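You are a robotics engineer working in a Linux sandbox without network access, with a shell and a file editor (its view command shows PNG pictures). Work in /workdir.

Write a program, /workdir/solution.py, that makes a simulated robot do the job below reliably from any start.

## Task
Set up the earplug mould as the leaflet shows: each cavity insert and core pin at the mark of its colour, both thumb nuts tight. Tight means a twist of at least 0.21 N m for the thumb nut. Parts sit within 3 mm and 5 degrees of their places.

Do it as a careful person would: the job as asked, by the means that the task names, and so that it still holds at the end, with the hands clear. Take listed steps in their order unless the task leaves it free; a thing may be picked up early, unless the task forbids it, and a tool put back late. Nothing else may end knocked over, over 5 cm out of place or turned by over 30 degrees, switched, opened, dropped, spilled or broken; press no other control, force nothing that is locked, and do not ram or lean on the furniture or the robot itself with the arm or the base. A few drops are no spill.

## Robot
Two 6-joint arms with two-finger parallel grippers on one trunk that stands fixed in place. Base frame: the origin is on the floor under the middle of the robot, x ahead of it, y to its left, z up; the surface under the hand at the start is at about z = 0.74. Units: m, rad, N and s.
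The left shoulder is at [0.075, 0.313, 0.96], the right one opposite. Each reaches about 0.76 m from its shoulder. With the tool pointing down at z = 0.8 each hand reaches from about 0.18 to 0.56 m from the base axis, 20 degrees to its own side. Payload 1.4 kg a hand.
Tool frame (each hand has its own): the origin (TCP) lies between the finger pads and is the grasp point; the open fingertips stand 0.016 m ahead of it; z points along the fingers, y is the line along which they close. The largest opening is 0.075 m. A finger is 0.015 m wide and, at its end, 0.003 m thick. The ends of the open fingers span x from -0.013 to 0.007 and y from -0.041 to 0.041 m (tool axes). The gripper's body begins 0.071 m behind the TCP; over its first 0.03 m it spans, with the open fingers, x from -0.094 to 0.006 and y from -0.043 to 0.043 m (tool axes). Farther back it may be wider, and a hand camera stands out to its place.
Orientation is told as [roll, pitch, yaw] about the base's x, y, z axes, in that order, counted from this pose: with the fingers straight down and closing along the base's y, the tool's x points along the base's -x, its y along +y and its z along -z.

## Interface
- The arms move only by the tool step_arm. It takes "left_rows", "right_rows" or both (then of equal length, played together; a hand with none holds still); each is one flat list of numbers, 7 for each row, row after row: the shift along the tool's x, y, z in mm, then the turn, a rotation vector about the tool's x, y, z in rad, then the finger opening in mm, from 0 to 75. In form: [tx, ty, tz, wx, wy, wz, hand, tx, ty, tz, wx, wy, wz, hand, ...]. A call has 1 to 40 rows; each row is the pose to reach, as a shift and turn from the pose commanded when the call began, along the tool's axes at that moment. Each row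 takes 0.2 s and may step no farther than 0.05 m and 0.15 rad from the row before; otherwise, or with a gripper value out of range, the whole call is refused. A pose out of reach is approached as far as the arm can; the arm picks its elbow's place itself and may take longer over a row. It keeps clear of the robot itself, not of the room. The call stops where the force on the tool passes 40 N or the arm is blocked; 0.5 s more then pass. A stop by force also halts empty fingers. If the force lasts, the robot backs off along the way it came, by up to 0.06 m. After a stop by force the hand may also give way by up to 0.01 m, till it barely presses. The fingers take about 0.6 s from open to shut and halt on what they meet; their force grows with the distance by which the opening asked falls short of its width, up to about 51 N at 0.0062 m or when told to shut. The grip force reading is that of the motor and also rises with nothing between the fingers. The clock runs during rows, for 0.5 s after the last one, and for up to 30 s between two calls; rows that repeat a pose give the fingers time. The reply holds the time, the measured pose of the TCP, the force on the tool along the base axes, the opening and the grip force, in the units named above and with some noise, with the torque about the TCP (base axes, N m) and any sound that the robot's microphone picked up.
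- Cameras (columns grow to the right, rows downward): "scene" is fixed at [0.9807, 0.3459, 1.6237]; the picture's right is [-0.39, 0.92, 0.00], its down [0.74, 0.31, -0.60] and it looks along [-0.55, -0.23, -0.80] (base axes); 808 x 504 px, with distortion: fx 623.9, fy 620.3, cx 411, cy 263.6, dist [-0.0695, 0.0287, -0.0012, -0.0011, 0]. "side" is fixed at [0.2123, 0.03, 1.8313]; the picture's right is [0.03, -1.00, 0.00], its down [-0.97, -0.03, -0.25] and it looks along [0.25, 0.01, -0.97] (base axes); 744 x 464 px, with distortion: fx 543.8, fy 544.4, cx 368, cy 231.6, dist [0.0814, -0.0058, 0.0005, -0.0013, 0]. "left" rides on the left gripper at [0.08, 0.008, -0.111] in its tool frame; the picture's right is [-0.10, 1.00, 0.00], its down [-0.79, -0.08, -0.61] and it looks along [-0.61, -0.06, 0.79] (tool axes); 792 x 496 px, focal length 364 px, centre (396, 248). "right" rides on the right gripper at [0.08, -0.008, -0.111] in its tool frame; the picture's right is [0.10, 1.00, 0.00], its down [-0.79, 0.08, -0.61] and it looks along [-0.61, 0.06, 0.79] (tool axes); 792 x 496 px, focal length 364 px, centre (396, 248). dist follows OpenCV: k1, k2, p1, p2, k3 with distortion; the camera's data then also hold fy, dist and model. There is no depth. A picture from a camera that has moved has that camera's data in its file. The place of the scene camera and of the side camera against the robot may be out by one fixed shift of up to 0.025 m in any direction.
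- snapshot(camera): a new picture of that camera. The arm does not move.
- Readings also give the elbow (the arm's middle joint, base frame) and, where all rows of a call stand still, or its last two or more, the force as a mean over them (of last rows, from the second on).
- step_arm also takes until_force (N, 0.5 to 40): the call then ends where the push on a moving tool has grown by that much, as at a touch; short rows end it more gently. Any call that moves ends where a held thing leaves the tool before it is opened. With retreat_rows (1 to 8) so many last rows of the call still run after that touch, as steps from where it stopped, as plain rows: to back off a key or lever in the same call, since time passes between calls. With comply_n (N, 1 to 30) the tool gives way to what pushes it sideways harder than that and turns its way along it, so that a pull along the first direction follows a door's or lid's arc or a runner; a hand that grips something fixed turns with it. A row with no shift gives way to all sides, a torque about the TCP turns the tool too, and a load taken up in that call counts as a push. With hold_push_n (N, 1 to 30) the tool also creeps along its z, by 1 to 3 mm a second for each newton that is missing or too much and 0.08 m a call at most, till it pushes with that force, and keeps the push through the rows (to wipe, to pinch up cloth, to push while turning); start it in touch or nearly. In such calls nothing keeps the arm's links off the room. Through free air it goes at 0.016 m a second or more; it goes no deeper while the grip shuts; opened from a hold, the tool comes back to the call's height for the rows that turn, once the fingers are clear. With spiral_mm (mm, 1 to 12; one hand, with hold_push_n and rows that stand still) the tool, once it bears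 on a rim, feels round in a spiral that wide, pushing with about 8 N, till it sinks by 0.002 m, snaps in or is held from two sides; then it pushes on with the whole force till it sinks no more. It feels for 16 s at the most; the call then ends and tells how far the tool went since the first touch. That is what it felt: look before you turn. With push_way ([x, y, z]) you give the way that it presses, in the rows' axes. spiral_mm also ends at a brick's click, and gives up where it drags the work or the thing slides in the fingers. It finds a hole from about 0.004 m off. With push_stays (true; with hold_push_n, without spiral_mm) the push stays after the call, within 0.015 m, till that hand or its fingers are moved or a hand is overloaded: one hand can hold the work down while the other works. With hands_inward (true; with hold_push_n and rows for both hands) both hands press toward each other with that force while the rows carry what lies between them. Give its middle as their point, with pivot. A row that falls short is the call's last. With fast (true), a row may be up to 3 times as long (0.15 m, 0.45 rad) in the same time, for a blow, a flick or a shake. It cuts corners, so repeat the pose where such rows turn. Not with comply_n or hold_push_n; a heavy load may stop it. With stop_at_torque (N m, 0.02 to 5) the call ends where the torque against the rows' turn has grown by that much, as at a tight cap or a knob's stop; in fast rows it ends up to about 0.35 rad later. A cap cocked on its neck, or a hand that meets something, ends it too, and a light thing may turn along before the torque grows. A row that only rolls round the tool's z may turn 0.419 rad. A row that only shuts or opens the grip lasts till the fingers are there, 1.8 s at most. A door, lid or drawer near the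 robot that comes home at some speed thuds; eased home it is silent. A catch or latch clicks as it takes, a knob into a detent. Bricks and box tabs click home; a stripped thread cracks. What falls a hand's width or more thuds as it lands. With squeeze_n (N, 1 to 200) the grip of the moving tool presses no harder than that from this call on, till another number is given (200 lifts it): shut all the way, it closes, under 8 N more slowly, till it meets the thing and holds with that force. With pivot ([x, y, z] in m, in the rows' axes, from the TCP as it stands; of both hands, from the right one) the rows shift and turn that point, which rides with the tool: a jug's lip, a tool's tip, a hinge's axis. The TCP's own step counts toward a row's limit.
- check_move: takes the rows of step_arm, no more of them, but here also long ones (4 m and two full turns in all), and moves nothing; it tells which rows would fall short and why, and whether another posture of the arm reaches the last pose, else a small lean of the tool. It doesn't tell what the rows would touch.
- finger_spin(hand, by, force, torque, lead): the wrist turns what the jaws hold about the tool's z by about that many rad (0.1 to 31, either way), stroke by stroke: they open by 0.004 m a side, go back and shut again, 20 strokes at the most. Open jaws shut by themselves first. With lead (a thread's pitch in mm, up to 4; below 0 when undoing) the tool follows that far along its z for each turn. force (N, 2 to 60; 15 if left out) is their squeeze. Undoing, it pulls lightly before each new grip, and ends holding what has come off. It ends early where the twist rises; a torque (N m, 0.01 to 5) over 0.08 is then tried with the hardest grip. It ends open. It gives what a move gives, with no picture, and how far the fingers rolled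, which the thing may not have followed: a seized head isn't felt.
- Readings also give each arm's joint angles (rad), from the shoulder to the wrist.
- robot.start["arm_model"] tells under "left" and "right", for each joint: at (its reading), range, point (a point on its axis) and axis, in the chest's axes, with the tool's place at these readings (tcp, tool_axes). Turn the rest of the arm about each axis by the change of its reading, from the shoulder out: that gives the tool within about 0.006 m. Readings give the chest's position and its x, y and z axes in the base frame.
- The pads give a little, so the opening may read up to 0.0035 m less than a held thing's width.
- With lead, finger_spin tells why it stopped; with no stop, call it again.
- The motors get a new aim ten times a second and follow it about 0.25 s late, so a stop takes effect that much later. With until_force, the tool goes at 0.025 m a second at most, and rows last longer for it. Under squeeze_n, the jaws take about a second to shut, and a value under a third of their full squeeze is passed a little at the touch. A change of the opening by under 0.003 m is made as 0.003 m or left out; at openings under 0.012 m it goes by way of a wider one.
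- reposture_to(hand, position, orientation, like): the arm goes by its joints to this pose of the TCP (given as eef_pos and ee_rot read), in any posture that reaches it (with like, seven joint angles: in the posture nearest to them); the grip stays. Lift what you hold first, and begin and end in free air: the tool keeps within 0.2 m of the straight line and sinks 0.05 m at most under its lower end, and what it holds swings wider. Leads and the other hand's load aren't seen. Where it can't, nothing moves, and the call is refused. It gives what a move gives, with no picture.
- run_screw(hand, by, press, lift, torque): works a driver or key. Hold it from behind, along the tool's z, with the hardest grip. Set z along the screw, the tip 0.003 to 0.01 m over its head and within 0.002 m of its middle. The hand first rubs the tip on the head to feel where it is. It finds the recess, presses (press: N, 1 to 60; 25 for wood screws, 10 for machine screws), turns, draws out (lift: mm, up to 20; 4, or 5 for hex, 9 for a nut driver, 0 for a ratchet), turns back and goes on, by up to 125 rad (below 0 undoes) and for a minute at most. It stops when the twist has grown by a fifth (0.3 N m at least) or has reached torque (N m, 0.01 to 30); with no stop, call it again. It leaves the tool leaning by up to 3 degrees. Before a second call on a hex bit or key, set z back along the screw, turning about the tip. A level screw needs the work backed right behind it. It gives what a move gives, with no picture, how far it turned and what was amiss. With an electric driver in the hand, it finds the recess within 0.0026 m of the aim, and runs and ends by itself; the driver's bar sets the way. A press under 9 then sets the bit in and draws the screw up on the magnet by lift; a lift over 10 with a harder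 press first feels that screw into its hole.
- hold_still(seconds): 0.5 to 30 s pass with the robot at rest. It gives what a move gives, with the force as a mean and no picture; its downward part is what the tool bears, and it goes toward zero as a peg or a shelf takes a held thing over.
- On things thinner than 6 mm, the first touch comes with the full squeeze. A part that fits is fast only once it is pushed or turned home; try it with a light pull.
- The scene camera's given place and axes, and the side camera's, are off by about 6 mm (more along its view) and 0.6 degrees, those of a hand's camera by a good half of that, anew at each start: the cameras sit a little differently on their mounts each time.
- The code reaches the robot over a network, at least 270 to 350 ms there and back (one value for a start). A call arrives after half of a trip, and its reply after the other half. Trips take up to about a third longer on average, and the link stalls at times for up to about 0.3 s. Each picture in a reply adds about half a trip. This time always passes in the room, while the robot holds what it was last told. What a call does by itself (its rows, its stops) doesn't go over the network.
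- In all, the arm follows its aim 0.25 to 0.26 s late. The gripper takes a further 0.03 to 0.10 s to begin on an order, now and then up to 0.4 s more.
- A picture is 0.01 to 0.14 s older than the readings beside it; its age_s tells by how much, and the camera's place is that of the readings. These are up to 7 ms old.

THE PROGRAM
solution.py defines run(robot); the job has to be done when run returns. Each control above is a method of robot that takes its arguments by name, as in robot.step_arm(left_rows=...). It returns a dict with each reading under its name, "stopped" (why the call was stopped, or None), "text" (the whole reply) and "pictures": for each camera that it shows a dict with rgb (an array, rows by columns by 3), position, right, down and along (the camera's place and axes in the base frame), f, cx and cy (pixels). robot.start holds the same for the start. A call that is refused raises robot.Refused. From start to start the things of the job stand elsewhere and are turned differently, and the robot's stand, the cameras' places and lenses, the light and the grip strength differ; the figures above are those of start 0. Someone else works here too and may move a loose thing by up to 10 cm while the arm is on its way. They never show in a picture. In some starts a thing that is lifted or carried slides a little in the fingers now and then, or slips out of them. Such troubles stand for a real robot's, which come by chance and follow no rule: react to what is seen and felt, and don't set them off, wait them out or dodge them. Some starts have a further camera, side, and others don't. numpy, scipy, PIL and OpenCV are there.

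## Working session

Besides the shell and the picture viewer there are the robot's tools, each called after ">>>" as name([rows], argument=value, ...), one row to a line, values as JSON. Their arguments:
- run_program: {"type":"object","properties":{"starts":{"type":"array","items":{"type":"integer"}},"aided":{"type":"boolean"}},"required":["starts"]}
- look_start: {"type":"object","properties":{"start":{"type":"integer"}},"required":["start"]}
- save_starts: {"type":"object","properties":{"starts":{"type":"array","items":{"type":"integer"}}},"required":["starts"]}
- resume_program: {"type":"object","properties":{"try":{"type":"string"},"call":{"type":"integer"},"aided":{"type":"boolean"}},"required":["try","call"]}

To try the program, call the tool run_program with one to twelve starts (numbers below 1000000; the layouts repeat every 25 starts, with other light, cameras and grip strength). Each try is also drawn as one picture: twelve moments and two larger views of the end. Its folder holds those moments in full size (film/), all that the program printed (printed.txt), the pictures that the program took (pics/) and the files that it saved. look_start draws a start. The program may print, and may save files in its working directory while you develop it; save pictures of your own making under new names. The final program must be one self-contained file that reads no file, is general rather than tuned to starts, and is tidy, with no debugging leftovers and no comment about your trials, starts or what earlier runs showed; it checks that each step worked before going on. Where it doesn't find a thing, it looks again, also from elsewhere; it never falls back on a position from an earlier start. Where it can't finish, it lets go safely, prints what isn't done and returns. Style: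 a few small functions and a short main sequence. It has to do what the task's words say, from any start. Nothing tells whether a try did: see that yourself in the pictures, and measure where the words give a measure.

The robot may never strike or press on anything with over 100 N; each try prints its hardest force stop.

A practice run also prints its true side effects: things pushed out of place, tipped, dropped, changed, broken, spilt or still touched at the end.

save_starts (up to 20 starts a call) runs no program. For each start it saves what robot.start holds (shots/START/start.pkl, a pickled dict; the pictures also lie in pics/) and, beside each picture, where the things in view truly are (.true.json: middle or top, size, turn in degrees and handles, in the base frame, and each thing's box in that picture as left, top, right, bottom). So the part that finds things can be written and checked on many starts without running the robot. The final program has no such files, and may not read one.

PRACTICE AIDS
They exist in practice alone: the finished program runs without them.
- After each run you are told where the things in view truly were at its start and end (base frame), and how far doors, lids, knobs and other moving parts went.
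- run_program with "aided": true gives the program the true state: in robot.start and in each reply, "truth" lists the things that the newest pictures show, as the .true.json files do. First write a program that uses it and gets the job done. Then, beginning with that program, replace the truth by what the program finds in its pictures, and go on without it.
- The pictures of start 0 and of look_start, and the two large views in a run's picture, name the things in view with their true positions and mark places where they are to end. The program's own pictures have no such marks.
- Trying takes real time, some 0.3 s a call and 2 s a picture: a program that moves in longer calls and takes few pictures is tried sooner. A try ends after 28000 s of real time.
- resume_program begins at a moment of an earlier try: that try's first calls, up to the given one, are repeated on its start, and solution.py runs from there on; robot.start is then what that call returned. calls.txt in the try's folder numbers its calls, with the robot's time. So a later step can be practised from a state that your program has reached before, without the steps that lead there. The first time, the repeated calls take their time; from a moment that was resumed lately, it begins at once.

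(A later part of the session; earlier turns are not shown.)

```bash
cd /workdir && sed -n 1,560p solution.py
```

```text
"""Set up the earplug mould in the leaflet's order: inserts, lid, thumb nuts, core pins, nozzle.

Everything is found with the hand cameras, by fitting the known shapes of the parts to the edges in a picture.
The same sights correct the arms' kinematics. The bolster is first drawn to where both arms get at it. Each part
is checked in a picture once it is set in, and a step that goes wrong is tried again from a fresh look.
"""
import copy
import itertools
from contextlib import suppress
from functools import partial

import cv2
import numpy as np
from scipy.optimize import least_squares
from scipy.spatial.transform import Rotation

MM = 0.001
DEG = np.pi / 180
X, Y, Z = np.eye(3)
DOWN = np.diag([-1.0, 1.0, -1.0])
inv = np.linalg.inv
norm = np.linalg.norm


# ---------------------------------------------------------------- geometry

def rot(vector):
    return cv2.Rodrigues(np.array(vector, float))[0]


def rotvec(R):
    return Rotation.from_matrix(R).as_rotvec()


def pose(R=np.eye(3), p=(0, 0, 0)):
    T = np.eye(4)
    T[:3, :3], T[:3, 3] = R, p
    return T


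def apply(T, points):
    return np.asarray(points) @ T[:3, :3].T + T[:3, 3]


def nudged(T, step):
    """T shifted by step[:3] and turned about its own origin by step[3:]."""
    return pose(rot(step[3:]) @ T[:3, :3], T[:3, 3] + step[:3])


def shifted(T, shift):
    return pose(T[:3, :3], T[:3, 3] + shift)


def offset(T, origin):
    """The step that nudges origin to T."""
    return np.r_[T[:3, 3] - origin[:3, 3], rotvec(T[:3, :3] @ origin[:3, :3].T)]


def unit(vector):
    return vector / np.maximum(norm(vector, axis=-1, keepdims=True), 1e-12)


def heading(vector):
    return np.arctan2(vector[1], vector[0])


def level(yaw):
    return np.array([np.cos(yaw), np.sin(yaw), 0.0])


def wrap(angle):
    return (angle + np.pi) % (2 * np.pi) - np.pi


def angle_between(a, b):
    return np.arctan2(norm(np.cross(a, b)), np.dot(a, b))


def swing(a, b):
    """The shortest turn that takes direction a to direction b."""
    return rot(unit(np.cross(a, b) + 1e-9 * Y) * angle_between(a, b))


def facing(yaw, lean=0.0, roll=0.0):
    """Tool axes: fingers down, leant forward by lean, the whole turned by yaw."""
    return rot(yaw * Z) @ rot(-lean * Y) @ rot(roll * X) @ DOWN


# ---------------------------------------------------------------- shapes of the things

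TABLE = 0.74
COLOURS = ("green", "blue", "red", "purple")
HUES = {"red": (-16, 10), "orange": (10, 29), "brass": (29, 66), "green": (100, 160),
        "blue": (200, 242), "purple": (250, 300)}
ROW = dict(zip(COLOURS, np.array([-48, -16, 16, 48]) * MM))


def line(a, b, count):
    """Edge points as rows of place and direction; the inside lies to their left."""
    a, b = np.array(a, float), np.array(b, float)
    t = np.linspace(0, 1, count + 2)[1:-1, None]
    return np.c_[(a + t * (b - a)) * MM, np.tile(unit(b - a), (count, 1))]


def rectangle(x, y, width, depth, counts, z=0.0):
    corners = [(x + i * width / 2, y + j * depth / 2, z) for i, j in ((-1, -1), (1, -1), (1, 1), (-1, 1))]
    return np.vstack([line(corners[i], corners[(i + 1) % 4], counts[i % 2]) for i in range(4)])


def circle(x, y, radius, count, z=0.0):
    a = np.arange(count) * 2 * np.pi / count
    return np.c_[np.c_[x + radius * np.cos(a), y + radius * np.sin(a), z + 0 * a] * MM, -np.sin(a), np.cos(a), 0 * a]


def turned(profile, x=0.0, y=0.0, count=48):
    """Points on a round body, from its (height, radius) profile."""
    return np.vstack([circle(x, y, radius, count, z)[:, :3] for z, radius in profile])


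def box(low, high):
    return np.array(list(itertools.product(*zip(low, high)))) * MM


class Part:
    """A part's shape: body holds points on its hull, and tints holds points inside each of its colours."""

    def lowest(self, T):
        return apply(T, self.body)[:, 2].min()

    def sunk(self, depth):
        return self


class Plate(Part):
    """A flat part with four colour marks; its origin is the middle of its top face."""

    def __init__(self, name, size, mark_y, mark_depth, holes):
        self.name, self.width, self.middle, self.posts = name, size[1] * MM, np.zeros(3), []
        self.body = box((-size[0] / 2, -size[1] / 2, -size[2]), (size[0] / 2, size[1] / 2, 0))
        self.marks = {c: np.array([ROW[c], mark_y * MM, 0]) for c in COLOURS}
        self.tints = {c: turned([(0, 2)], *self.marks[c][:2] / MM, 6) for c in COLOURS}
        self.groups = [(c, rectangle(ROW[c] / MM, mark_y, 24, mark_depth, (8, 5), 0.25)) for c in COLOURS]
        self.groups += [("hole", circle(x, y, r, 24 if r > 8 else 14)) for x, y, r in holes]
        self.groups += [("rim", rectangle(0, 0, size[0], size[1], (24, 8)))]

    def bearing(self, x, y, top, radius, rings=()):
        """This plate with an upright cylinder on it, whose top shows rings of these radii."""
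        plate = copy.copy(self)
        plate.posts = self.posts + [np.array([x, y, top, radius]) * MM]
        plate.groups = self.groups + [("edge", circle(x, y, r, 24 if r > 8 else 14, top)) for r in rings]
        return plate

    def edges(self, eye):
        """The edges that no post hides from eye, with their kinds."""
        edges = np.vstack([points for _, points in self.groups])
        kinds = np.array([kind for kind, points in self.groups for _ in points])
        for *centre, top, radius in self.posts:
            rise = top - edges[:, 2:3]
            run = (eye[:2] - edges[:, :2]) * rise / np.maximum(eye[2] - edges[:, 2:3], MM)
            share = np.sum((centre - edges[:, :2]) * run, axis=1) / (np.sum(run ** 2, axis=1) + 1e-12)
            nearest = edges[:, :2] + run * np.clip(share, 0, 1)[:, None]
            free = (rise[:, 0] < 0.5 * MM) | (norm(nearest - centre, axis=1) > radius + MM)
            edges, kinds = edges[free], kinds[free]
        return edges, kinds


TIP = 0.016
STUDS = [np.array([x, 4, 0]) * MM for x in (-88, 88)]
LID_SEAT = np.array([0, 4, 26]) * MM
BOLSTER = Plate("bolster", (210, 68, 26), -25, 14, [(ROW[c] / MM, -2, 12.25) for c in COLOURS])
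LID = Plate("lid", (200, 56, 10), -21.5, 9,
            [(ROW[c] / MM, -6, 4.25) for c in COLOURS] + [(0, 17, 4.25), (-88, 0, 5.25), (88, 0, 5.25)])
SEATED_LID = LID
for stud_x in (-88, 88):
    BOLSTER = BOLSTER.bearing(stud_x, 4, 40.2, 5, [3.1]).bearing(stud_x, 4, 16.1, 10.2, [10.2])
    SEATED_LID = SEATED_LID.bearing(stud_x, 0, 14.2, 4, [3.1])

# A finger in tool axes, with y counted outward from its pad: its outline and its bulk.
FINGER_OUTLINE = [((-22.5, 0, -5), (-5.2, 0, 15.6), 14), ((-5.2, 0, 15.6), (3.5, 0, 15.7), 8),
                  ((5, 3.6, 16), (8, 6.1, -12), 16)]
FINGER_BULK = [np.array([(-5, 0, 16), (4, 0, 16), (5, 3.6, 16), (8, 6.1, -12), (8, 0, -12), (-28, 0, -12)]) * MM,
               np.array([(8, 6.1, -12), (8, 0, -12), (-28, 0, -12), (-60, 0, -60), (13, 0, -60), (13, 32, -60)]) * MM]


class Round(Part):
    """A round part; its origin is the middle of its foot and its z runs up its axis.

    In mm: profile lists (height, radius) from the foot up, and from the height tint on it is coloured;
    bores lists (height, radius) of the holes in its ends, and pinch is the height at which the fingers take it.
    A part that cannot stand by itself comes in a holder that is sleeve deep.
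    """

    def __init__(self, name, colour, profile, pinch, bores=(), tint=0.0, sleeve=0.0):
        self.name, self.colour, self.profile = name, colour, np.array(profile, float)
        self.height, self.width = profile[-1][0] * MM, 2 * self.profile[:, 1].max() * MM
        self.pinch, self.sleeve, self.tint, self.floor = Z * pinch * MM, sleeve * MM, (tint - 0.1) * MM, -1
        self.body = turned(profile, count=16)
        self.patch = turned([(z, r) for z, r in profile if z >= tint])
        self.tints = {colour: turned([(profile[-1][0], 0.88 * profile[-1][1])], count=16)}
        self.top_rings = [r for z, r in (profile[-1], *bores) if z]
        slopes = np.arctan2(*np.diff(self.profile, axis=0).T)
        rings = [*self.profile[np.r_[True, np.abs(np.diff(slopes)) > 0.7, True]], *bores]
        self.rings = np.vstack([circle(0, 0, r, int(12 + 2 * r), z) for z, r in rings])

    @property
    def middle(self):
        return self.patch.mean(axis=0)

    def sunk(self, depth):
        """This part with its foot out of sight in a hole."""
        part = copy.copy(self)
        part.floor, part.patch = depth, np.maximum(self.patch, [-1, -1, depth])
        return part

    def loose(self, T):
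        """This part as it shows when it waits at pose T."""
        return self.sunk(self.sleeve) if self.sleeve and T[2, 2] > 0.9 else self

    def edges(self, eye):
        """The rings and flanks that can be seen from eye, with their kinds."""
        edges = [self.rings]
        for (z0, r0), (z1, r1) in zip(self.profile, self.profile[1:]):
            if z1 - z0 > 3:
                reach = (r0 + (r1 - r0) / (z1 - z0) * (eye[2] / MM - z0)) * MM / norm(eye[:2])
                for side in (-1, 1) * int(abs(reach) < 1):
                    out = level(heading(eye) + side * np.arccos(reach))
                    edges.append(line(out * r0 + Z * z0, out * r1 + Z * z1, int((z1 - z0) / 2)))
        edges = np.vstack(edges)
        rays = edges[:, None, :3] / MM + unit(eye - edges[:, None, :3]) * np.geomspace(0.6, 45, 25)[:, None]
        radius = np.interp(rays[..., 2], *self.profile.T, left=0, right=0)
        free = np.all(norm(rays[..., :2], axis=2) > radius - 0.05, axis=1) & (edges[:, 2] > self.floor)
        return edges[free], np.where(edges[free, 2] > self.tint, "edge", "rim")


INSERTS = {c: Round(c + " insert", c, [(0, 10), (2, 12), (27.3, 12), (28, 11.45)], pinch=21, bores=[(28, bore)])
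           for c, bore in zip(COLOURS, (4.85, 5.45, 6.1, 6.7))}
PIN = [(0, 1), (2.2, 2.15), (13, 2.15), (13, 3.95), (22, 3.95), (22, 8), (34, 8), (36, 6.8)]
PINS = {c: Round(c + " pin", c, PIN, pinch=30.5, tint=22, sleeve=21.5) for c in COLOURS}
NUT = Round("thumb nut", "brass", [(0, 9), (5.7, 9), (5.7, 13.65), (16, 13.3)], pinch=11.5,
            bores=[(0, 4.95), (16, 4.45)])
NOZZLE = Round("nozzle", "orange", [(0, 2.85), (1.6, 3.8), (8.8, 3.8), (8.8, 6.8), (16.8, 9.9), (29, 10)],
               pinch=22, sleeve=9.5)
# The ways in which a round part may rest: upside down, upright, leaning or lying.
UPSIDE_DOWN = rot(np.pi * Y)
STANCES = [np.eye(3)] + [rot(yaw * DEG * Z) @ rot(tilt * DEG * Y)
                         for tilt in (17, 52, 72, 90) for yaw in range(0, 360, 30)]


# ---------------------------------------------------------------- pictures

class Picture:
    """A white-balanced picture of a hand camera, with the camera's pose."""

    def __init__(self, data, camera):
        rgb = data["rgb"].astype(np.float32)
        grey = rgb.mean(axis=2)
        bright = (grey > np.median(grey)) & (rgb.max(axis=2) < 250)
        self.rgb = rgb / np.median(rgb[bright], axis=0)
        self.hsv = cv2.cvtColor(cv2.GaussianBlur(self.rgb, (0, 0), 0.7), cv2.COLOR_RGB2HSV)
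        self.f, self.centre = data["f"], np.array([data["cx"], data["cy"]]) - 0.5
        self.camera, self.masks = camera, {}
        self.hidden = np.zeros(grey.shape, np.uint8)

    def mask(self, colour):
        if colour not in self.masks:
            hue, saturation, value = cv2.split(self.hsv)
            low, high = HUES[colour]
            least = 0.42 if colour in ("brass", "orange") else 0.25
            inside = ((hue - low) % 360 < high - low) & (saturation > least) & (saturation * value > 0.035)
            self.masks[colour] = inside.astype(np.float32)
        return self.masks[colour]

    def blobs(self, colour, least=12):
        """The pixels of each patch of a colour."""
        mask = cv2.morphologyEx(self.mask(colour).astype(np.uint8), cv2.MORPH_OPEN, np.ones((2, 2)))
        _, labels, stats, _ = cv2.connectedComponentsWithStats(mask)
        return [np.argwhere(labels[y:y + h, x:x + w] == i)[:, ::-1] + [x - 0.5, y - 0.5]
                for i, (x, y, w, h, area) in enumerate(stats) if i and area >= least]

    def spots(self):
        """About where the coloured things are that stand on the bench."""
        return [self.on_level(blob.mean(axis=0), TABLE + 0.026) for c in HUES for blob in self.blobs(c, 40)]

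    def project(self, points):
        q = (points - self.camera[:3, 3]) @ self.camera[:3, :3]
        return self.f * q[..., :2] / np.maximum(q[..., 2:], 0.01) + self.centre

    def ray(self, pixel):
        return unit(self.camera[:3, :3] @ np.r_[(pixel - self.centre) / self.f, 1])

    def on_level(self, pixel, z):
        ray = self.ray(pixel)
        return self.camera[:3, 3] + ray * (z - self.camera[2, 3]) / min(ray[2], -0.05)

    def covered(self, solids):
        """What the hand and these convex solids hide."""
        hidden = self.hidden.copy()
        for solid in solids:
            hull = cv2.convexHull(np.round(self.project(solid)).astype(np.int32))
            cv2.fillConvexPoly(hidden, hull, 1)
            cv2.polylines(hidden, [hull], True, 1, 4)
        return hidden

    def hide(self, solids):
        self.hidden = self.covered(solids)

    def without(self, solids):
        """This picture with some solids hidden."""
        picture = copy.copy(self)
        picture.hide(solids)
        return picture

    def shows(self, pixels, hidden):
        size = np.array(hidden.shape[::-1])
        inside = np.all((pixels > 3) & (pixels < size - 4), axis=-1)
        cells = np.clip(np.round(pixels).astype(int), 0, size - 1)
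        return inside & (hidden[cells[..., 1], cells[..., 0]] == 0)

    def tinted(self, part, T):
        """The share of a part's colours that the picture shows, were the part at pose T."""
        shown = []
        for colour, points in part.tints.items():
            pixels = self.project(apply(T, points))
            column, row = np.round(pixels[self.shows(pixels, self.hidden)]).astype(int).T
            shown += list(self.mask(colour)[row, column])
        return sum(shown) / max(len(shown), 4)

    def find_edges(self, pixels, outward, kinds, reach):
        """How far outward each expected edge truly lies, and whether it was found."""
        steps = np.arange(-reach - 2, reach + 2.1, 0.5)
        grid = pixels[:, None] + steps[:, None] * outward[:, None]
        along = (outward[:, ::-1] * [1, -1])[:, None]

        def scan(image):
            return sum(cv2.remap(image, (grid + k * along).astype(np.float32), None, cv2.INTER_LINEAR,
                                 borderMode=cv2.BORDER_REPLICATE) for k in (-0.8, 0, 0.8)) / 3

        colour = scan(self.rgb)
        change = colour[:, 5:-3] - colour[:, 3:-5]
        strength = norm(change, axis=2)
        score = strength / np.sqrt(norm(colour[:, 4:-4], axis=2) + 0.1)
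        for kind in set(kinds):
            rows = kinds == kind
            if kind in HUES:
                inside = scan(self.mask(kind))[rows]
                score[rows] *= np.clip(inside[:, :-8] - inside[:, 8:], 0, 1) ** 2
            elif kind == "hole":
                score[rows] *= change[rows].sum(axis=2) > 0
        score[:, 1:-1] *= (strength[:, 1:-1] >= strength[:, :-2]) & (strength[:, 1:-1] >= strength[:, 2:])
        score *= 1 - 0.5 * (steps[4:-4] / reach) ** 2
        best = score[:, 1:-1].argmax(axis=1) + 1
        rows = np.arange(len(best))
        a, b, c = (strength[rows, best + k] for k in (-1, 0, 1))
        peak = np.clip((a - c) / np.minimum(a - 2 * b + c, -1e-9), -1, 1)
        return steps[4:-4][best] + 0.25 * peak, score[rows, best] > 0.025


class Fit:
    """A thing's pose, moved from a guess until its edges lie on those of a picture.

    edges(T) gives the edge points and their kinds at pose T; trust is the information
    matrix of the guess, and sharpness that of the picture alone.
    """

    def __init__(self, picture, guess, trust, edges, hidden, reaches=(8, 5, 3, 2, 2), start=None):
        self.T = guess if start is None else start
        for reach in reaches:
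            points, directions, self.kinds = edges(self.T)
            pixels = picture.project(points)
            outward = unit(picture.project(points + 1e-4 * directions) - pixels)[:, ::-1] * [-1, 1]
            self.visible = picture.shows(pixels, hidden)
            shift, found = picture.find_edges(pixels, outward, self.kinds, reach)
            used = (found & self.visible) * np.where(self.kinds == "rim", 0.3, 1.0)
            self.seen = pixels + shift[:, None] * outward
            own = apply(inv(self.T), points)
            for width in (reach / 2, reach / 4, reach / 5):
                points = apply(self.T, own)
                pixels = picture.project(points)
                miss = np.sum((self.seen - pixels) * outward, axis=1)
                slope = np.stack([np.sum((picture.project(points + 1e-5 * e) - pixels) * outward, axis=1)
                                  for e in np.eye(3)], axis=1) / 1e-5
                J = np.c_[slope, np.cross(points - self.T[:3, 3], slope)]
                weighted = J.T * used / (1 + (miss / width) ** 2) / 0.7 ** 2
                self.sharpness = weighted @ J
                pull = weighted @ miss - trust @ offset(self.T, guess)
                self.T = nudged(self.T, np.linalg.solve(self.sharpness + trust, pull))
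        self.miss = np.where(found & self.visible, miss, 9)
        self.agrees = np.abs(self.miss) < 0.9
        self.trust = inv(inv(trust + self.sharpness / 4) + inv(trusted(0.6 * MM, 0.4 * DEG)))

    def share(self, kinds=None):
        """The share of the visible edge points that the picture bears out."""
        rows = self.kinds != "rim" if kinds is None else np.isin(self.kinds, kinds)
        return self.agrees[rows].sum() / max(self.visible[rows].sum(), 8)


def trusted(shift, turn, R=np.eye(3)):
    """The information matrix of a pose known to these spreads (m and rad) along and about the axes R."""
    axes = np.kron(np.eye(2), R)
    return axes @ np.diag(np.r_[np.ones(3) * shift, np.ones(3) * turn] ** -2.0) @ axes.T


def fit_edges(picture, thing, guess, trust, reaches=(8, 5, 3, 2, 2), start=None):
    """Fit a plate or a round part by its edges."""
    def edges(T):
        rows, kinds = thing.edges(apply(inv(T), picture.camera[:3, 3]))
        return apply(T, rows[:, :3]), rows[:, 3:] @ T[:3, :3].T, kinds

    return Fit(picture, guess, trust, edges, picture.hidden, reaches, start)


def on_bench(point):
    return 0.1 < point[0] < 0.69 and abs(point[1]) < 0.7 and -0.025 < point[2] - TABLE < 0.09


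def plate_guesses(picture, plate, z):
    """Level poses at which a plate's marks would lie on patches of their colours."""
    spots = {c: [picture.on_level(b.mean(axis=0), z) for b in picture.blobs(c)] for c in COLOURS}
    guesses = []
    for first, second in itertools.combinations(COLOURS, 2):
        for a, b in itertools.product(spots[first], spots[second]):
            scale = norm(b - a) / (ROW[second] - ROW[first])
            if 0.75 < scale < 1.3 and on_bench(a):
                expected = {c: a + unit(b - a) * scale * (ROW[c] - ROW[first]) for c in COLOURS}
                votes = sum(any(norm(s - expected[c]) < 6 * MM for s in spots[c]) for c in COLOURS)
                R = rot(heading(b - a) * Z)
                eye = picture.camera[:3, 3]
                guesses.append((votes, pose(R, eye + (a - eye) / scale - R @ plate.marks[first])))
    distinct = []
    for _, T in sorted(guesses, key=lambda g: -g[0]):
        if all(norm(T[:3, 3] - other[:3, 3]) > 12 * MM for other in distinct):
            distinct.append(T)
    return [T @ pose(p=-Y * aside * MM) for aside in (0, 8, 16, 24) for T in distinct[:5]]


def find_plate(picture, plate, z, expected=None):
    """The best fit of a plate in the picture, or None; it lies no farther than a hand's length from expected."""
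    trust, best = trusted(0.02, 4 * DEG), None
    guesses = plate_guesses(picture, plate, z)
    if expected is not None:
        guesses = [T for T in [expected] + guesses if norm(offset(T, expected)[:2]) < 0.16]
    for guess in guesses:
        fit = fit_edges(picture, plate, guess, trust)
        fit = fit_edges(picture, plate, fit.T, trust, (3, 2, 2))
        sound = (fit.share(COLOURS) > 0.68 and fit.share(["hole", "edge"]) > 0.55 and fit.agrees.sum() > 60
                 and abs(fit.T[2, 3] - z) < 0.045 and angle_between(fit.T[:3, 2], Z) < 14 * DEG)
        if sound and (best is None or fit.agrees.sum() > best.agrees.sum()):
            best = fit
        if best and best.share() > 0.8:
            break
    return best


def finger_solids(gap):
    return [(bulk + Y * gap / 2) * [1, side, 1] for bulk in FINGER_BULK for side in (-1, 1)]


def fit_fingers(picture, tool, gap):
    """Where the fingers truly are before the camera."""
    outline = np.vstack([line(*edge) for edge in FINGER_OUTLINE]) + np.r_[Y * gap / 2, 0, 0, 0]
    both = np.vstack([outline * [1, 1, 1, -1, -1, -1], outline * [1, -1, 1, 1, -1, 1]])

    def edges(T):
        return apply(T, both[:, :3]), both[:, 3:] @ T[:3, :3].T, np.full(len(both), "hole")

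    return Fit(picture, tool, trusted(5 * MM, 1e-4), edges, np.zeros_like(picture.hidden), (24, 16, 10, 5, 3, 2))


def fit_patch(picture, part, guess, trust, reaches=(8, 5, 3)):
    """A rough fit of a round part by the outline of its colour."""
    def edges(T):
        points = apply(T, part.patch)
        pixels = picture.project(points)
        ring = cv2.convexHull(pixels.astype(np.float32), clockwise=True, returnPoints=False)[:, 0]
        ring = np.r_[ring, ring[0]]
        run = np.r_[0, np.cumsum(norm(np.diff(pixels[ring], axis=0), axis=1))]
        at = (np.arange(40) + 0.5) / 40 * run[-1]

        def outline(where):
            return np.stack([np.interp(where, run, points[ring, k], period=run[-1]) for k in range(3)], axis=1)

        return outline(at), unit(outline(at + 1) - outline(at - 1)), np.full(len(at), part.colour)

    return Fit(picture, guess, trust, edges, picture.hidden, reaches)


def fit_round(picture, part, guess, trust):
    return fit_edges(picture, part, guess, trust, (3, 2, 2), fit_patch(picture, part, guess, trust).T)


def overlap(picture, part, T, outline):
    """How well a part's colour at pose T covers an outline, from 0 to 1."""
    hull = cv2.convexHull(picture.project(apply(T, part.patch)).astype(np.float32))
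    common = cv2.intersectConvexConvex(outline, hull)[0]
    return common / (cv2.contourArea(outline) + cv2.contourArea(hull) - common)


def resting(picture, part, outline, R, z):
    """The pose, turned by R and resting at height z, that puts a part's colour behind an outline."""
    T = pose(R, Z * (z - part.lowest(pose(R))))
    middle = apply(T, part.middle)
    centre = (outline[:, 0].min(axis=0) + outline[:, 0].max(axis=0)) / 2
    return shifted(T, picture.on_level(centre, middle[2]) - middle)


def by_sight(picture, T, depth, turn):
    """The trust in a pose that is known along the line of sight to within depth, and less well across it."""
    return trusted([3 * MM, 3 * MM, depth], turn, swing(Z, unit(T[:3, 3] - picture.camera[:3, 3])))


def fit_resting(picture, part, outline, T):
    """A round part's pose from a rough guess, with the share and the number of its edge points that are seen."""
    shown, turn = part.loose(T), 0.3 * DEG if abs(T[2, 2]) > 0.99 else 7 * DEG
    for _ in range(2):
        fit = fit_round(picture, shown, T, trusted(np.array([8, 8, 3]) * MM, turn))
        T = fit.T
    sound = fit.share() > 0.62 and overlap(picture, shown, T, outline) > 0.65
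    if T[2, 2] > np.cos((13 if part.sleeve else 7) * DEG):
        T = pose(p=apply(T, part.middle) - part.middle)
    return T, sound * (fit.share() + fit.share(["edge", "rim"])) / 2, fit.agrees.sum()


def find_rounds(picture, part, likely, levels):
    """The poses of such parts, the surest first; likely is their expected stance.

    They rest on one of the levels, each given by its height and a test of its extent.
    """
    found = []
    for blob in picture.blobs(part.colour, 60):
        if not picture.shows(blob, picture.hidden).all():
            continue
        outline, fits = cv2.convexHull(blob.astype(np.float32)), []
        for stances, count, credit in ([likely], 2, 0.1), ([UPSIDE_DOWN], 2, 0.0), (STANCES, 10, 0.0):
            guesses = [(resting(picture, part.loose(R), outline, R, z), spans) for R in stances for z, spans in levels]
            guesses = [(overlap(picture, part.loose(T), T, outline), T) for T, spans in guesses if spans(T[:3, 3])]
            for cover, guess in sorted(guesses, key=lambda guess: -guess[0])[:count]:
                if cover > 0.55:
                    T, share, points = fit_resting(picture, part, outline, guess)
                    fits.append((share + credit + 0.004 * points, share + credit, T))
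        merit, score, T = max(fits, key=lambda fit: fit[0], default=(0, 0, None))
        if score > 0.8:
            found.append((merit, T))
    return [T for _, T in sorted(found, key=lambda fit: -fit[0])]


# ---------------------------------------------------------------- arms

JOINTS = [0, 1, 3, 4, 5, 6]
STIFFNESS = np.array([80, 80, 80, 10, 10, 10.0])  # N m per rad
PLAY = np.array([3.2, 1.0, 0.7, 0.7, 1.8, 0.8]) * 1e-3
LAG = np.array([[-12, -29, -21, -14, -16, -14], [12, 21, 15, 14, 16, 14]]) * 1e-3  # friction, down and up
MARGIN = np.array([0.1, 0.1, 0.3, 0.08, 0.2, 0.08])
WRIST = np.array([0, 0, 0, 1, 1, 1])
OPEN = 0.075
CLEAR = 0.865
JOINT_PACE = np.array([0.07, 0.08, 0.08, 0.12, 0.12, 0.13])
ROW_WEIGHT = np.array([1, 1, 1, 0.2, 0.2, 0.2])
# How the arm differs from its model: joint offsets, joint sag, the tool's shift and turn, and the height.
ERRORS = np.r_[np.zeros(6), 0, 0.03, 0, 0.1, 0.1, 0, np.zeros(7)]
DOUBT = np.r_[0.01, 0.02, 0.02, 0.04, 0.03, 0.05, 0, 0.02, 0.04, 0.1, 0.1, 0, [1.5 * MM] * 3, [0.4 * DEG] * 3, 4 * MM]
```

```bash
cd /workdir && sed -n 560,1095p solution.py
```

```text
DOUBT = np.r_[0.01, 0.02, 0.02, 0.04, 0.03, 0.05, 0, 0.02, 0.04, 0.1, 0.1, 0, [1.5 * MM] * 3, [0.4 * DEG] * 3, 4 * MM]


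class Arm:
    """One arm: its kinematics as the camera corrects them, and moves that allow for friction."""

    def __init__(self, robot, side):
        self.robot, self.side, self.sign = robot, side, 1 if side == "left" else -1
        model, chest = robot.start["arm_model"][side], np.array(robot.start["chest position"])
        self.zero = np.array(model["at"])[JOINTS]
        self.low, self.high = np.array(model["range"])[JOINTS].T
        self.points = np.array(model["point"])[JOINTS] + chest
        self.axes = unit(np.array(model["axis"])[JOINTS])
        axes = Rotation.from_matrix(np.array(model["tool_axes"]).T).as_matrix()
        self.tool = pose(axes, model["tcp"] + chest)
        self.errors, self.sights = ERRORS.copy(), []
        self.held, self.grasp, self.watched, self.stray = None, None, None, np.zeros(3)
        self.q, self.gap, self.lag, self.load = self.zero.copy(), OPEN, LAG.copy(), 0.0
        self.take(robot.start)
        self.command = self.chain(self.zero)[0]
        self.mount = inv(self.command) @ camera_pose(robot.start["pictures"][side])

    def chain(self, q):
        """The tool's pose by the nominal model, with each joint's point and axis."""
        T, points, axes = np.eye(4), [], []
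        for point, axis, turn in zip(self.points, self.axes, q - self.zero):
            points.append(apply(T, point))
            axes.append(T[:3, :3] @ axis)
            R = rot(axis * turn)
            T = T @ pose(R, point - R @ point)
        return T @ self.tool, np.array(points), np.array(axes)

    def jacobian(self, q, at=None):
        T, points, axes = self.chain(q)
        return np.c_[np.cross(axes, (T[:3, 3] if at is None else at) - points), axes].T

    def levers(self, q):
        return -self.jacobian(q, apply(self.chain(q)[0], (-0.044, 0, -0.11)))[2]

    def place(self, q):
        """The tool's true pose at these joint angles."""
        e = self.errors
        T = self.chain(q + e[:6] + e[6:12] * self.levers(q))[0] @ pose(rot(e[15:18]), e[12:15])
        return shifted(T, e[18] * Z)

    @property
    def T(self):
        return self.place(self.q)

    def solve(self, T, q=None, loose=False):
        """Joint angles that put the tool at T, or None; loose gives up the turn for the place."""
        low, high = self.low + MARGIN, self.high - MARGIN
        if q is None:
            q = self.zero * [0, 1, 1, 1, 1, 0]
            q[0] = self.axes[0, 2] * self.bearing(T[:3, 3])
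        weight = ROW_WEIGHT ** (2 if loose else 1)
        for _ in range(25):
            miss = offset(T, self.place(q)) * weight
            if norm(miss) < 5e-5:
                return q
            J = self.jacobian(q) * weight[:, None]
            step = np.linalg.solve(J.T @ J + 2e-5 * np.eye(6), J.T @ miss)
            J[:, (q <= low) & (step < 0) | (q >= high) & (step > 0)] = 0
            step = np.linalg.solve(J.T @ J + 2e-5 * np.eye(6), J.T @ miss)
            q = np.clip(q + step / max(1, np.abs(step).max() / 0.5), low, high)
            if np.abs(step).max() < 1e-5:
                break
        return q if loose else None

    def bearing(self, point):
        """The heading from the shoulder to a point."""
        return heading(point - self.points[0])

    def reaches(self, T, rise=0.0):
        """Whether the tool can be at T, and higher by rise, with the hand clear of the robot's base."""
        hand = apply(T, [self.mount[:3, 3], (-0.094, 0, -0.085), (0, 0, 0)])
        if np.any((hand[:, 0] < 0.205) & (hand[:, 2] < 0.9)):
            return False
        q = self.solve(T)
        return q is not None and self.solve(shifted(T, Z * rise), q) is not None

    def take(self, reply):
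        """Take over the readings of a reply."""
        self.reply = reply
        q = np.array(reply[self.side + "_joint angles"])[JOINTS]
        read = pose(Rotation.from_euler("xyz", reply[self.side + "_ee_rot"]).as_matrix() @ DOWN,
                    reply[self.side + "_eef_pos"])
        weight = np.array([4, 4, 4, 1, 1, 1]) / 4e-4
        J = self.jacobian(q) * weight[:, None]
        q += np.linalg.solve(J.T @ J + np.eye(6) / 5e-4 ** 2, J.T @ (offset(read, self.chain(q)[0]) * weight))
        self.q = np.clip(self.q, q - PLAY, q + PLAY)
        self.opening = reply[self.side + "_finger_gap"]

    def send(self, aims):
        """Play rows of joint aims."""
        poses = [self.command]
        for aim in aims:
            T = self.chain(np.clip(aim, self.low + 0.01, self.high - 0.01))[0]
            last, step = poses[-1], offset(T, poses[-1])
            count = int(max(norm(step[:3]) / 0.045, norm(step[3:]) / 0.14)) + 1
            poses += [nudged(last, step * (i + 1) / count) for i in range(count)]
        for first in range(1, len(poses), 40):
            part = poses[first:first + 40]
            rows = [inv(self.command) @ T for T in part]
            flat = [float(v) for D in rows for v in (*D[:3, 3] / MM, *rotvec(D[:3, :3]), self.gap / MM)]
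            self.take(self.robot.step_arm(**{self.side + "_rows": flat}))
            self.command = part[-1]
            trouble = self.reply["stopped"]
            if trouble:
                self.command = self.chain(self.q)[0]
            elif "out of reach" in self.reply["text"]:
                trouble = "fell short"
            elif self.has_lost():
                trouble = "lost its load"
            if trouble:
                raise Mishap(f"the {self.side} arm {trouble}")

    def has_lost(self):
        return self.held is not None and self.opening < self.held.width - 7 * MM

    def recover(self):
        """After a mishap: ease off, open unless a part is carried, rise, and set a command that is known exactly."""
        with suppress(Mishap):
            self.relax()
        if self.held is None or self.has_lost():
            self.held, self.load = None, 0.0
            self.grip(max(self.gap, min(self.opening + 0.008, OPEN)))
        with suppress(Mishap):
            self.follow(self.climb(self.q, CLEAR), free=False)
        command = self.chain(np.clip(self.q, self.low + MARGIN, self.high - MARGIN))[0]
        turn = Rotation.from_matrix(command[:3, :3] @ DOWN).as_euler("xyz")
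        with suppress(self.robot.Refused):
            self.take(self.robot.reposture_to(hand=self.side, position=command[:3, 3].tolist(),
                                              orientation=turn.tolist(), like=self.reply[self.side + "_joint angles"]))
            self.command = command

    def aims(self, path, force=(0, 0, 0)):
        """The aims that draw the joints along a path against friction, with a force to spare."""
        aims, at, way = [], self.q.copy(), np.zeros(6)
        for q in path:
            moves = np.abs(q - at) > 1.5e-3
            way, at = np.where(moves, np.sign(q - at), way), np.where(moves, q, at)
            lag = np.where(way > 0, self.lag[1], np.where(way < 0, self.lag[0], self.lag.mean(axis=0)))
            aims.append(q + lag + (force + self.load * Z) @ self.jacobian(q)[:3] / STIFFNESS)
        return aims, way

    def path(self, T, pace, start=None):
        """Joint angles along the straight way to T, pace metres to a row; None if out of reach."""
        q = self.q if start is None else start
        origin = self.place(q)
        step = offset(T, origin)
        count = int(max(norm(step[:3]), norm(step[3:]) * 0.2) / pace) + 1
        path = []
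        for i in range(count):
            q = self.solve(nudged(origin, step * (i + 1) / count), q)
            if q is None:
                return None
            path.append(q)
        return path

    def follow(self, path, force=(0, 0, 0), free=True, rest=3):
        aims, way = self.aims(path, force)
        before = self.q
        self.send(aims + aims[-1:] * rest)
        if free:
            for j in np.flatnonzero(way * (path[-1] - before) > 4e-3):
                self.lag[int(way[j] > 0), j] += 0.2 * np.clip(path[-1][j] - self.q[j], -0.008, 0.008)

    def move(self, T, pace=0.008, **options):
        path = self.path(T, pace)
        if path is None:
            raise Mishap("a pose is out of reach")
        self.follow(path, **options)

    def raised(self, q, z):
        at = self.place(q)
        return q if at[2, 3] >= z else self.solve(shifted(at, Z * (z - at[2, 3])), q, loose=True)

    def climb(self, q, floor):
        """Joint angles along the way straight up to a height."""
        return [self.raised(q, z) for z in np.arange(floor, self.place(q)[2, 3], -0.015)[::-1]] or [q]

    def travel(self, T, floor=CLEAR):
        """Go up to a clear height, across by the joints, and down to T or as near to it as the arm gets."""
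        goal = self.solve(T)
        goal = self.solve(T, loose=True) if goal is None else goal
        up, down = self.climb(self.q, floor), self.climb(goal, floor)[::-1]
        count = int(np.max(np.abs(down[0] - up[-1]) / JOINT_PACE)) + 1
        across = [self.raised(q, floor) for q in np.linspace(up[-1], down[0], count + 1)[1:]]
        self.follow(up + across + down + [goal], free=False)

    def settle(self, T, within=0.7 * MM, tries=4):
        for _ in range(tries):
            self.move(T)
            if norm(offset(T, self.T) * ROW_WEIGHT / [1, 1, 2, 4, 4, 4]) < within:
                break

    def trim(self, T, point, span=0.0):
        """Flick the wrist until the shoulder alone would lower a point of the tool to where it is at T.

        The wrist sticks and slips in finer steps than the big joints; span is the lever on which the yaw counts.
        """
        extra, last = np.zeros(6), np.zeros(6)
        for count in range(12):
            at = apply(self.T, point)
            J = self.jacobian(self.q, at)[[0, 1, 2, 5]] * [0, 1, 0, 1, 1, 1] * [[1], [1], [1], [span]]
            step = np.linalg.pinv(J) @ np.r_[apply(T, point) - at, offset(T, self.T)[5] * span] * WRIST
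            miss = np.abs(step) * norm(J, axis=0)
            if norm(miss) < (0.2 + 0.03 * count) * MM:
                break
            way = np.sign(step) * (miss > 0.15 * MM)
            extra += np.where(way * last > 0, 3.5e-3, 0) - np.where(way * last < 0, 3e-3, 0)
            last = np.where(way, way, last)
            rest = self.resting() + step * np.abs(way)
            self.send([rest + way * (0.6 * np.ptp(self.lag, axis=0) + extra + 0.4 * np.abs(step)), rest, rest])

    def dip(self, depth):
        """Lower the tool by the shoulder alone, so that the other joints stay as they are."""
        turn = -depth / self.jacobian(self.q)[2, 1] * np.eye(6)[1]
        self.follow([self.q + turn * share for share in np.linspace(0.2, 1, 5)], free=False)

    def bear(self, T, forces):
        """Strain toward T, with one of these forces to spare in each row."""
        path = [self.solve(T, self.q, loose=True)]
        self.send([self.aims(path, force)[0][0] for force in forces])

    def grip(self, gap, squeeze=200):
        self.gap = gap
        self.take(self.robot.step_arm(**{self.side + "_rows": [0, 0, 0, 0, 0, 0, gap / MM] * 3}, squeeze_n=squeeze))

    def pinch(self, part, squeeze=200):
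        """Shut the fingers on a part, and make sure by their opening that they have it."""
        gap = self.gap
        self.grip(0, squeeze)
        if not -4 * MM < self.opening - part.width < MM:
            self.grip(max(gap, min(part.width + 0.01, OPEN)))
            raise Mishap(f"the fingers missed the {part.name}")

    def let_go(self, gap, rise):
        self.relax()
        self.grip(gap)
        self.held, self.load = None, 0.0
        self.move(shifted(self.T, Z * rise), 0.005)

    def look(self):
        picture = Picture(self.robot.snapshot(camera=self.side)["pictures"][self.side], self.T @ self.mount)
        picture.hidden = picture.covered([apply(self.T, solid) for solid in finger_solids(self.opening)])
        return picture

    def find_fingers(self):
        """Correct the camera's place on the hand by the fingers in its picture."""
        fit = fit_fingers(self.look(), self.T, self.opening)
        if fit.share() > 0.8:
            self.mount = inv(fit.T) @ self.T @ self.mount
        return fit.share() > 0.8

    def resting(self):
        return self.aims([self.q])[0][0]

    def relax(self):
        """Stop pressing on whatever the tool touches."""
        self.send([self.resting()] * 3)

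    def park(self):
        self.travel(pose(facing(0), (0.27, 0.4 * self.sign, 0.95)))

    def learn(self, fit, plate, z):
        """Correct the kinematics by all sights so far of plates that lie level and still; gives the plate's pose."""
        seen = inv(self.T) @ fit.T
        blur = max(1, (norm(seen[:3, 3] - self.mount[:3, 3]) / 0.22) ** 2) * (0.85 / fit.share()) ** 2
        self.sights.append((self.q, seen, z, blur, self.watched is plate))
        self.watched = plate

        def misfit(change):
            self.errors = ERRORS + change * DOUBT
            misses, before = [change], None
            for q, seen, z, blur, same in self.sights:
                T = self.place(q) @ seen
                misses.append(np.r_[(T[2, 3] - z) / (0.8 * MM), T[:2, 2] / (0.3 * DEG)] / blur)
                if same:
                    misses.append(offset(T, before[0])[[0, 1, 5]] / [MM, MM, 0.35 * DEG] / np.hypot(blur, before[1]))
                before = T, blur
            return np.concatenate(misses)

        start = (self.errors - ERRORS) / np.maximum(DOUBT, 1e-9)
        change = least_squares(misfit, start, loss="soft_l1", f_scale=2, xtol=1e-2, max_nfev=15).x
        self.errors = ERRORS + change * DOUBT
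        return self.T @ seen


class Mishap(Exception):
    """A step that has gone wrong."""


def camera_pose(data):
    axes = Rotation.from_matrix(np.array([data["right"], data["down"], data["along"]]).T)
    return pose(axes.as_matrix(), data["position"])


# ---------------------------------------------------------------- the mould and the search for things

VIEWS = [(0.36, 0.25, 5), (0.43, 0.22, 20), (0.38, 0.08, 5), (0.34, 0.44, 5), (0.24, 0.25, 5), (0.24, 0.05, 5),
         (0.43, 0.38, 20), (0.43, 0.06, 20)]
BOLSTER_TOP = TABLE + 0.026


def views(arm):
    """Pictures of the arm's side of the bench from one place after another; a new search takes new places."""
    for x, y, lean in VIEWS:
        T = pointing(arm, np.array([x, y * arm.sign, 0.95]) + arm.stray, lean)
        if T is not None:
            arm.travel(T)
            yield arm.look()
    arm.stray = 0.035 * level(heading(arm.stray) + 2.4) - 0.02 * Z


def pointing(arm, point, least_lean, distance=0.0, turn=0.0, rise=0.0):
    """The most upright tool pose in easy reach whose fingertips point at a point from a distance, or None."""
    outward = arm.bearing(point)
    for lean, yaw in itertools.product(range(least_lean, 50, 5), (outward + turn, outward + turn / 2)):
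        R = facing(yaw, lean * DEG)
        T = pose(R, point - R[:, 2] * (TIP + distance))
        if arm.reaches(shifted(T, 0.015 * level(outward)), rise) and arm.reaches(T):
            return T
    return None


class Mould:
    """The bolster with what has been put on it; T is the pose of its uppermost plate, and z is its height."""

    def __init__(self):
        self.T, self.trust, self.plate, self.z = None, None, BOLSTER, BOLSTER_TOP
        self.fitted, self.around = [], []

    def add(self, part, place):
        self.fitted.append((part, place))
        self.plate = self.plate.bearing(*place[:2] / MM, (place[2] + part.height) / MM, part.width / 2 / MM,
                                        part.top_rings)

    def cover(self):
        self.T, self.plate, self.z = self.T @ pose(p=LID_SEAT), SEATED_LID, self.z + LID_SEAT[2]

    def lies_under(self, point):
        return np.all(np.abs(apply(inv(self.T), point)[:2]) < (0.12, 0.05))

    def posts(self):
        """Upright cylinders (x, y, top, radius) that cover the mould."""
        body = [(x, y, 0, 0.017) for x in np.linspace(-0.09, 0.09, 13) for y in (-0.019, 0.017)]
        return [np.r_[apply(self.T, post[:3]), post[3]] for post in body + self.plate.posts]

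    def levelled(self, T):
        return pose(rot(heading(T[:3, 0]) * Z), [*T[:2, 3], self.z])

    def see(self, arm, picture):
        """Find the mould in a picture; the arm learns from the sight."""
        fit = find_plate(picture, self.plate, self.z, self.T)
        if fit is None or not on_bench(fit.T[:3, 3]):
            return False
        T = arm.learn(fit, self.plate, self.z)
        picture.camera = arm.T @ arm.mount
        trust = trusted(np.array([3, 3, 0.7]) * MM, np.array([0.2, 0.2, 2]) * DEG)
        fit = fit_edges(picture, self.plate, self.levelled(T), trust, (3, 2, 2))
        self.T, self.trust = fit.T, fit.trust
        return True

    def track(self, picture):
        """Follow the mould in a picture that shows only a little of it."""
        anchor = trusted(np.array([1, 1, 2 * MM]), np.array([0.7 * DEG, 0.7 * DEG, 1]))
        guess = nudged(self.T, np.linalg.solve(self.trust + anchor, anchor @ offset(self.levelled(self.T), self.T)))
        fit = fit_edges(picture, self.plate, guess, self.trust + anchor, (4, 3, 2, 2))
        if fit.share() < 0.8:
            wide = fit_edges(picture, self.plate, guess, trusted(3 * MM, DEG) + anchor, (16, 12, 8, 5, 3, 2, 2))
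            fit = wide if wide.share() > fit.share() + 0.05 else fit
        found = fit.share() > 0.5 and fit.agrees.sum() > 20
        if found:
            self.T, self.trust = fit.T, fit.trust
        return found

    def visit(self, arm, distance, turn=0.0, place=(0, 0, 0)):
        """Look at a place of the mould from a distance; True if the mould is seen."""
        T = pointing(arm, apply(self.T, place), 10, distance, turn)
        if T is None:
            return False
        arm.travel(T)
        return self.see(arm, look_holding(arm) if arm.held else arm.look())

    def overview(self, arm):
        """Look at the mould, and search for it if it is not where it was."""
        if not (any(self.visit(arm, *view) for view in ((0.11, 0), (0.12, 0.6), (0.12, -0.6), (0.18, 0)))
                or any(self.see(arm, picture) for picture in views(arm))):
            raise Mishap("the mould is not to be seen")


def make_way(arms, arm):
    """Park the other arm."""
    for other in arms:
        if other is not arm and other.T[1, 3] * other.sign < 0.37:
            other.park()


def calibrate(arms, mould):
    """Learn the first arm's errors from its fingers and from the bolster, seen from several sides."""
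    arm, fingers = arms[0], False
    make_way(arms, arm)
    arm.sights, arm.watched = [], None
    for _ in views(arm):
        fingers = fingers or arm.find_fingers()
        if fingers and mould.see(arm, arm.look()):
            break
    else:
        raise Mishap("the bolster is not to be seen")
    if sum(mould.visit(arm, *view) for view in ((0.18, 0), (0.13, 0.7), (0.13, -0.7), (0.11, 0))) < 2:
        raise Mishap("the bolster is hard to see")
    mould.around += [spot for spot in next(views(arm)).spots() if not mould.lies_under(spot)]


# ---------------------------------------------------------------- drawing the bolster within reach

FRONT, ASIDE = 0.3, -0.06  # where on the bench both arms get at all of the mould
TRAIL = 0.18  # the bolster pivots so far behind the stud that is pulled
COLLAR = 0.005


def stretch(arms, T):
    """How far the arms must stretch to a bolster at T, as a share of what they can do with upright tools."""
    def farthest(arm, points):
        return norm((apply(T, points) - arm.points[0])[:, :2], axis=1).max()

    return max(farthest(arms[0], [X * x for x in ROW.values()]) / 0.54, farthest(arms[1], STUDS) / 0.462)


def trail(T, stud, goal):
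    """The poses that the bolster passes as one stud is pulled straight to a goal."""
    start = apply(T, stud)
    pivot, poses = start - np.sign(stud[0]) * T[:3, 0] * TRAIL, []
    for place in np.linspace(start, [*goal, start[2]], int(norm(goal - start[:2]) / 0.008) + 2):
        pivot = place + unit(pivot - place) * TRAIL
        R = rot(heading((place - pivot) * stud[0]) * Z)
        poses.append(pose(R, place - R @ stud))
    return poses


def free_lane(mould):
    """Where the widest lane runs between the things to either side of the bolster."""
    edges = [y for x, y, _ in mould.around if FRONT < x < 0.62] + [-1, 1]
    edges = np.sort(np.clip(edges, mould.T[1, 3] - 0.25, mould.T[1, 3] + 0.25))
    widest = np.diff(edges).argmax()
    return edges[widest:widest + 2].mean()


def next_tow(T, lane):
    """The stud to pull and its goal; the bolster is brought out and turned in stages, to keep it off the trays."""
    near, far = sorted(STUDS, key=lambda stud: apply(T, stud)[0])
    front, back = apply(T, near), apply(T, far)
    angle = heading(back - front)
    side = 1 if angle > -8 * DEG else -1
    if front[0] > FRONT + 0.04:
        return near, np.array([FRONT - 0.01, np.clip(front[1], lane - 0.05, lane + 0.05)])
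    if abs(angle) < 48 * DEG:
        if side * (lane - front[1]) < 0.06:
            return near, np.array([FRONT - 0.01, lane - side * 0.09])
        return far, np.array([FRONT, front[1] + side * 0.19])
    way = np.sign(ASIDE - T[1, 3])
    return max(STUDS, key=lambda stud: way * apply(T, stud)[1]), np.array([FRONT, ASIDE + way * 0.088])


def on_collar(T, stud, turn, lean):
    """The tool pose that holds a stud's collar, turned against the bolster by turn."""
    R = facing(heading(T[:3, 0]) + turn, lean * DEG)
    return pose(R, apply(T, stud) + Z * COLLAR - R[:, 2] * TIP)


def plan_tow(arms, poses, stud):
    start = apply(poses[0], stud)
    arms = sorted(arms, key=lambda arm: norm(start - arm.points[0]))
    for lean, arm, aside in itertools.product(range(5, 45, 5), arms, (0, 25, -25, 50, -50, 75, -75)):
        outward = unit((start - arm.points[0]) * [1, 1, 0])
        turn = heading(outward) + aside * DEG - heading(poses[0][:3, 0])
        tools = [on_collar(T, stud, turn, lean) for T in [poses[-1], *poses[::4]]]
        if all(arm.reaches(shifted(T, 0.02 * outward), 0.06) and arm.reaches(T) for T in tools):
            return arm, turn, lean
    raise Mishap("the bolster is out of reach")


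def pull(arm, mould, tools):
    """Draw the bolster through these tool poses with as much force as it needs, taking some of its weight."""
    force, grasp = 6 * unit((tools[-1] - tools[0])[:3, 3]), inv(arm.T) @ mould.T
    stages = [tools[first:first + 4] for first in range(1, len(tools), 4)]
    for index, stage in enumerate(stages + [tools[-1:]] * 6):
        arm.follow([arm.solve(T, arm.q, loose=True) for T in stage], force + 7 * Z, free=False, rest=1)
        mould.T = mould.levelled(arm.T @ grasp)
        behind = (stage[-1] - arm.T)[:3, 3] * [1, 1, 0]
        force = force + 130 * behind
        if norm(behind) > 0.06 or norm(force) > 25 or (index >= len(stages) - 1 and behind @ unit(force) < 0.012):
            break


def tow(arms, mould, stud, goal):
    """Pull the bolster, which the second arm has just seen, over the bench by the collar of one stud."""
    arm, turn, lean = plan_tow(arms, trail(mould.T, stud, goal), stud)
    if arm is not arms[1]:
        make_way(arms, arm)
        mould.overview(arm)
    planned = mould.T
    arm.gap = 0.042
    arm.travel(shifted(on_collar(mould.T, stud, turn, lean), Z * 0.055))
    if mould.track(arm.look()) and norm(offset(mould.T, planned)[:3]) < 0.01:
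        tools = [on_collar(T, stud, turn, lean) for T in trail(mould.T, stud, goal)]
        arm.settle(tools[0], 1.5 * MM)
        arm.grip(0)
        if abs(arm.opening - 0.02) < 0.004:
            for watcher in arms:
                watcher.watched = None
            pull(arm, mould, tools)
        arm.let_go(0.042, 0.05)


def bring_near(arms, mould):
    lane = free_lane(mould)
    for _ in range(8):
        make_way(arms, arms[1])
        mould.overview(arms[1])
        if stretch(arms, mould.T) < 1:
            return
        tow(arms, mould, *next_tow(mould.T, lane))
    raise Mishap("the bolster could not be drawn within reach")


# ---------------------------------------------------------------- taking up the round parts

SLACK = 2.5 * MM
TURNS = np.array([0, 25, -25, 50, -50, 70, -70, 90, -90]) * DEG
# Points on a finger and on the underside of the hand, in tool axes.
FINGER_SKIN = np.array([(x, y, z) for z, back, front, thick in ((16, -5, 5, 3.6), (6, -13, 6, 4.5), (-4, -22, 7, 5.5),
                                                                (-14, -30, 8, 7), (-30, -40, 10, 16))
                        for x in np.linspace(back, front, 6) for y in (0, thick)]) * MM
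```

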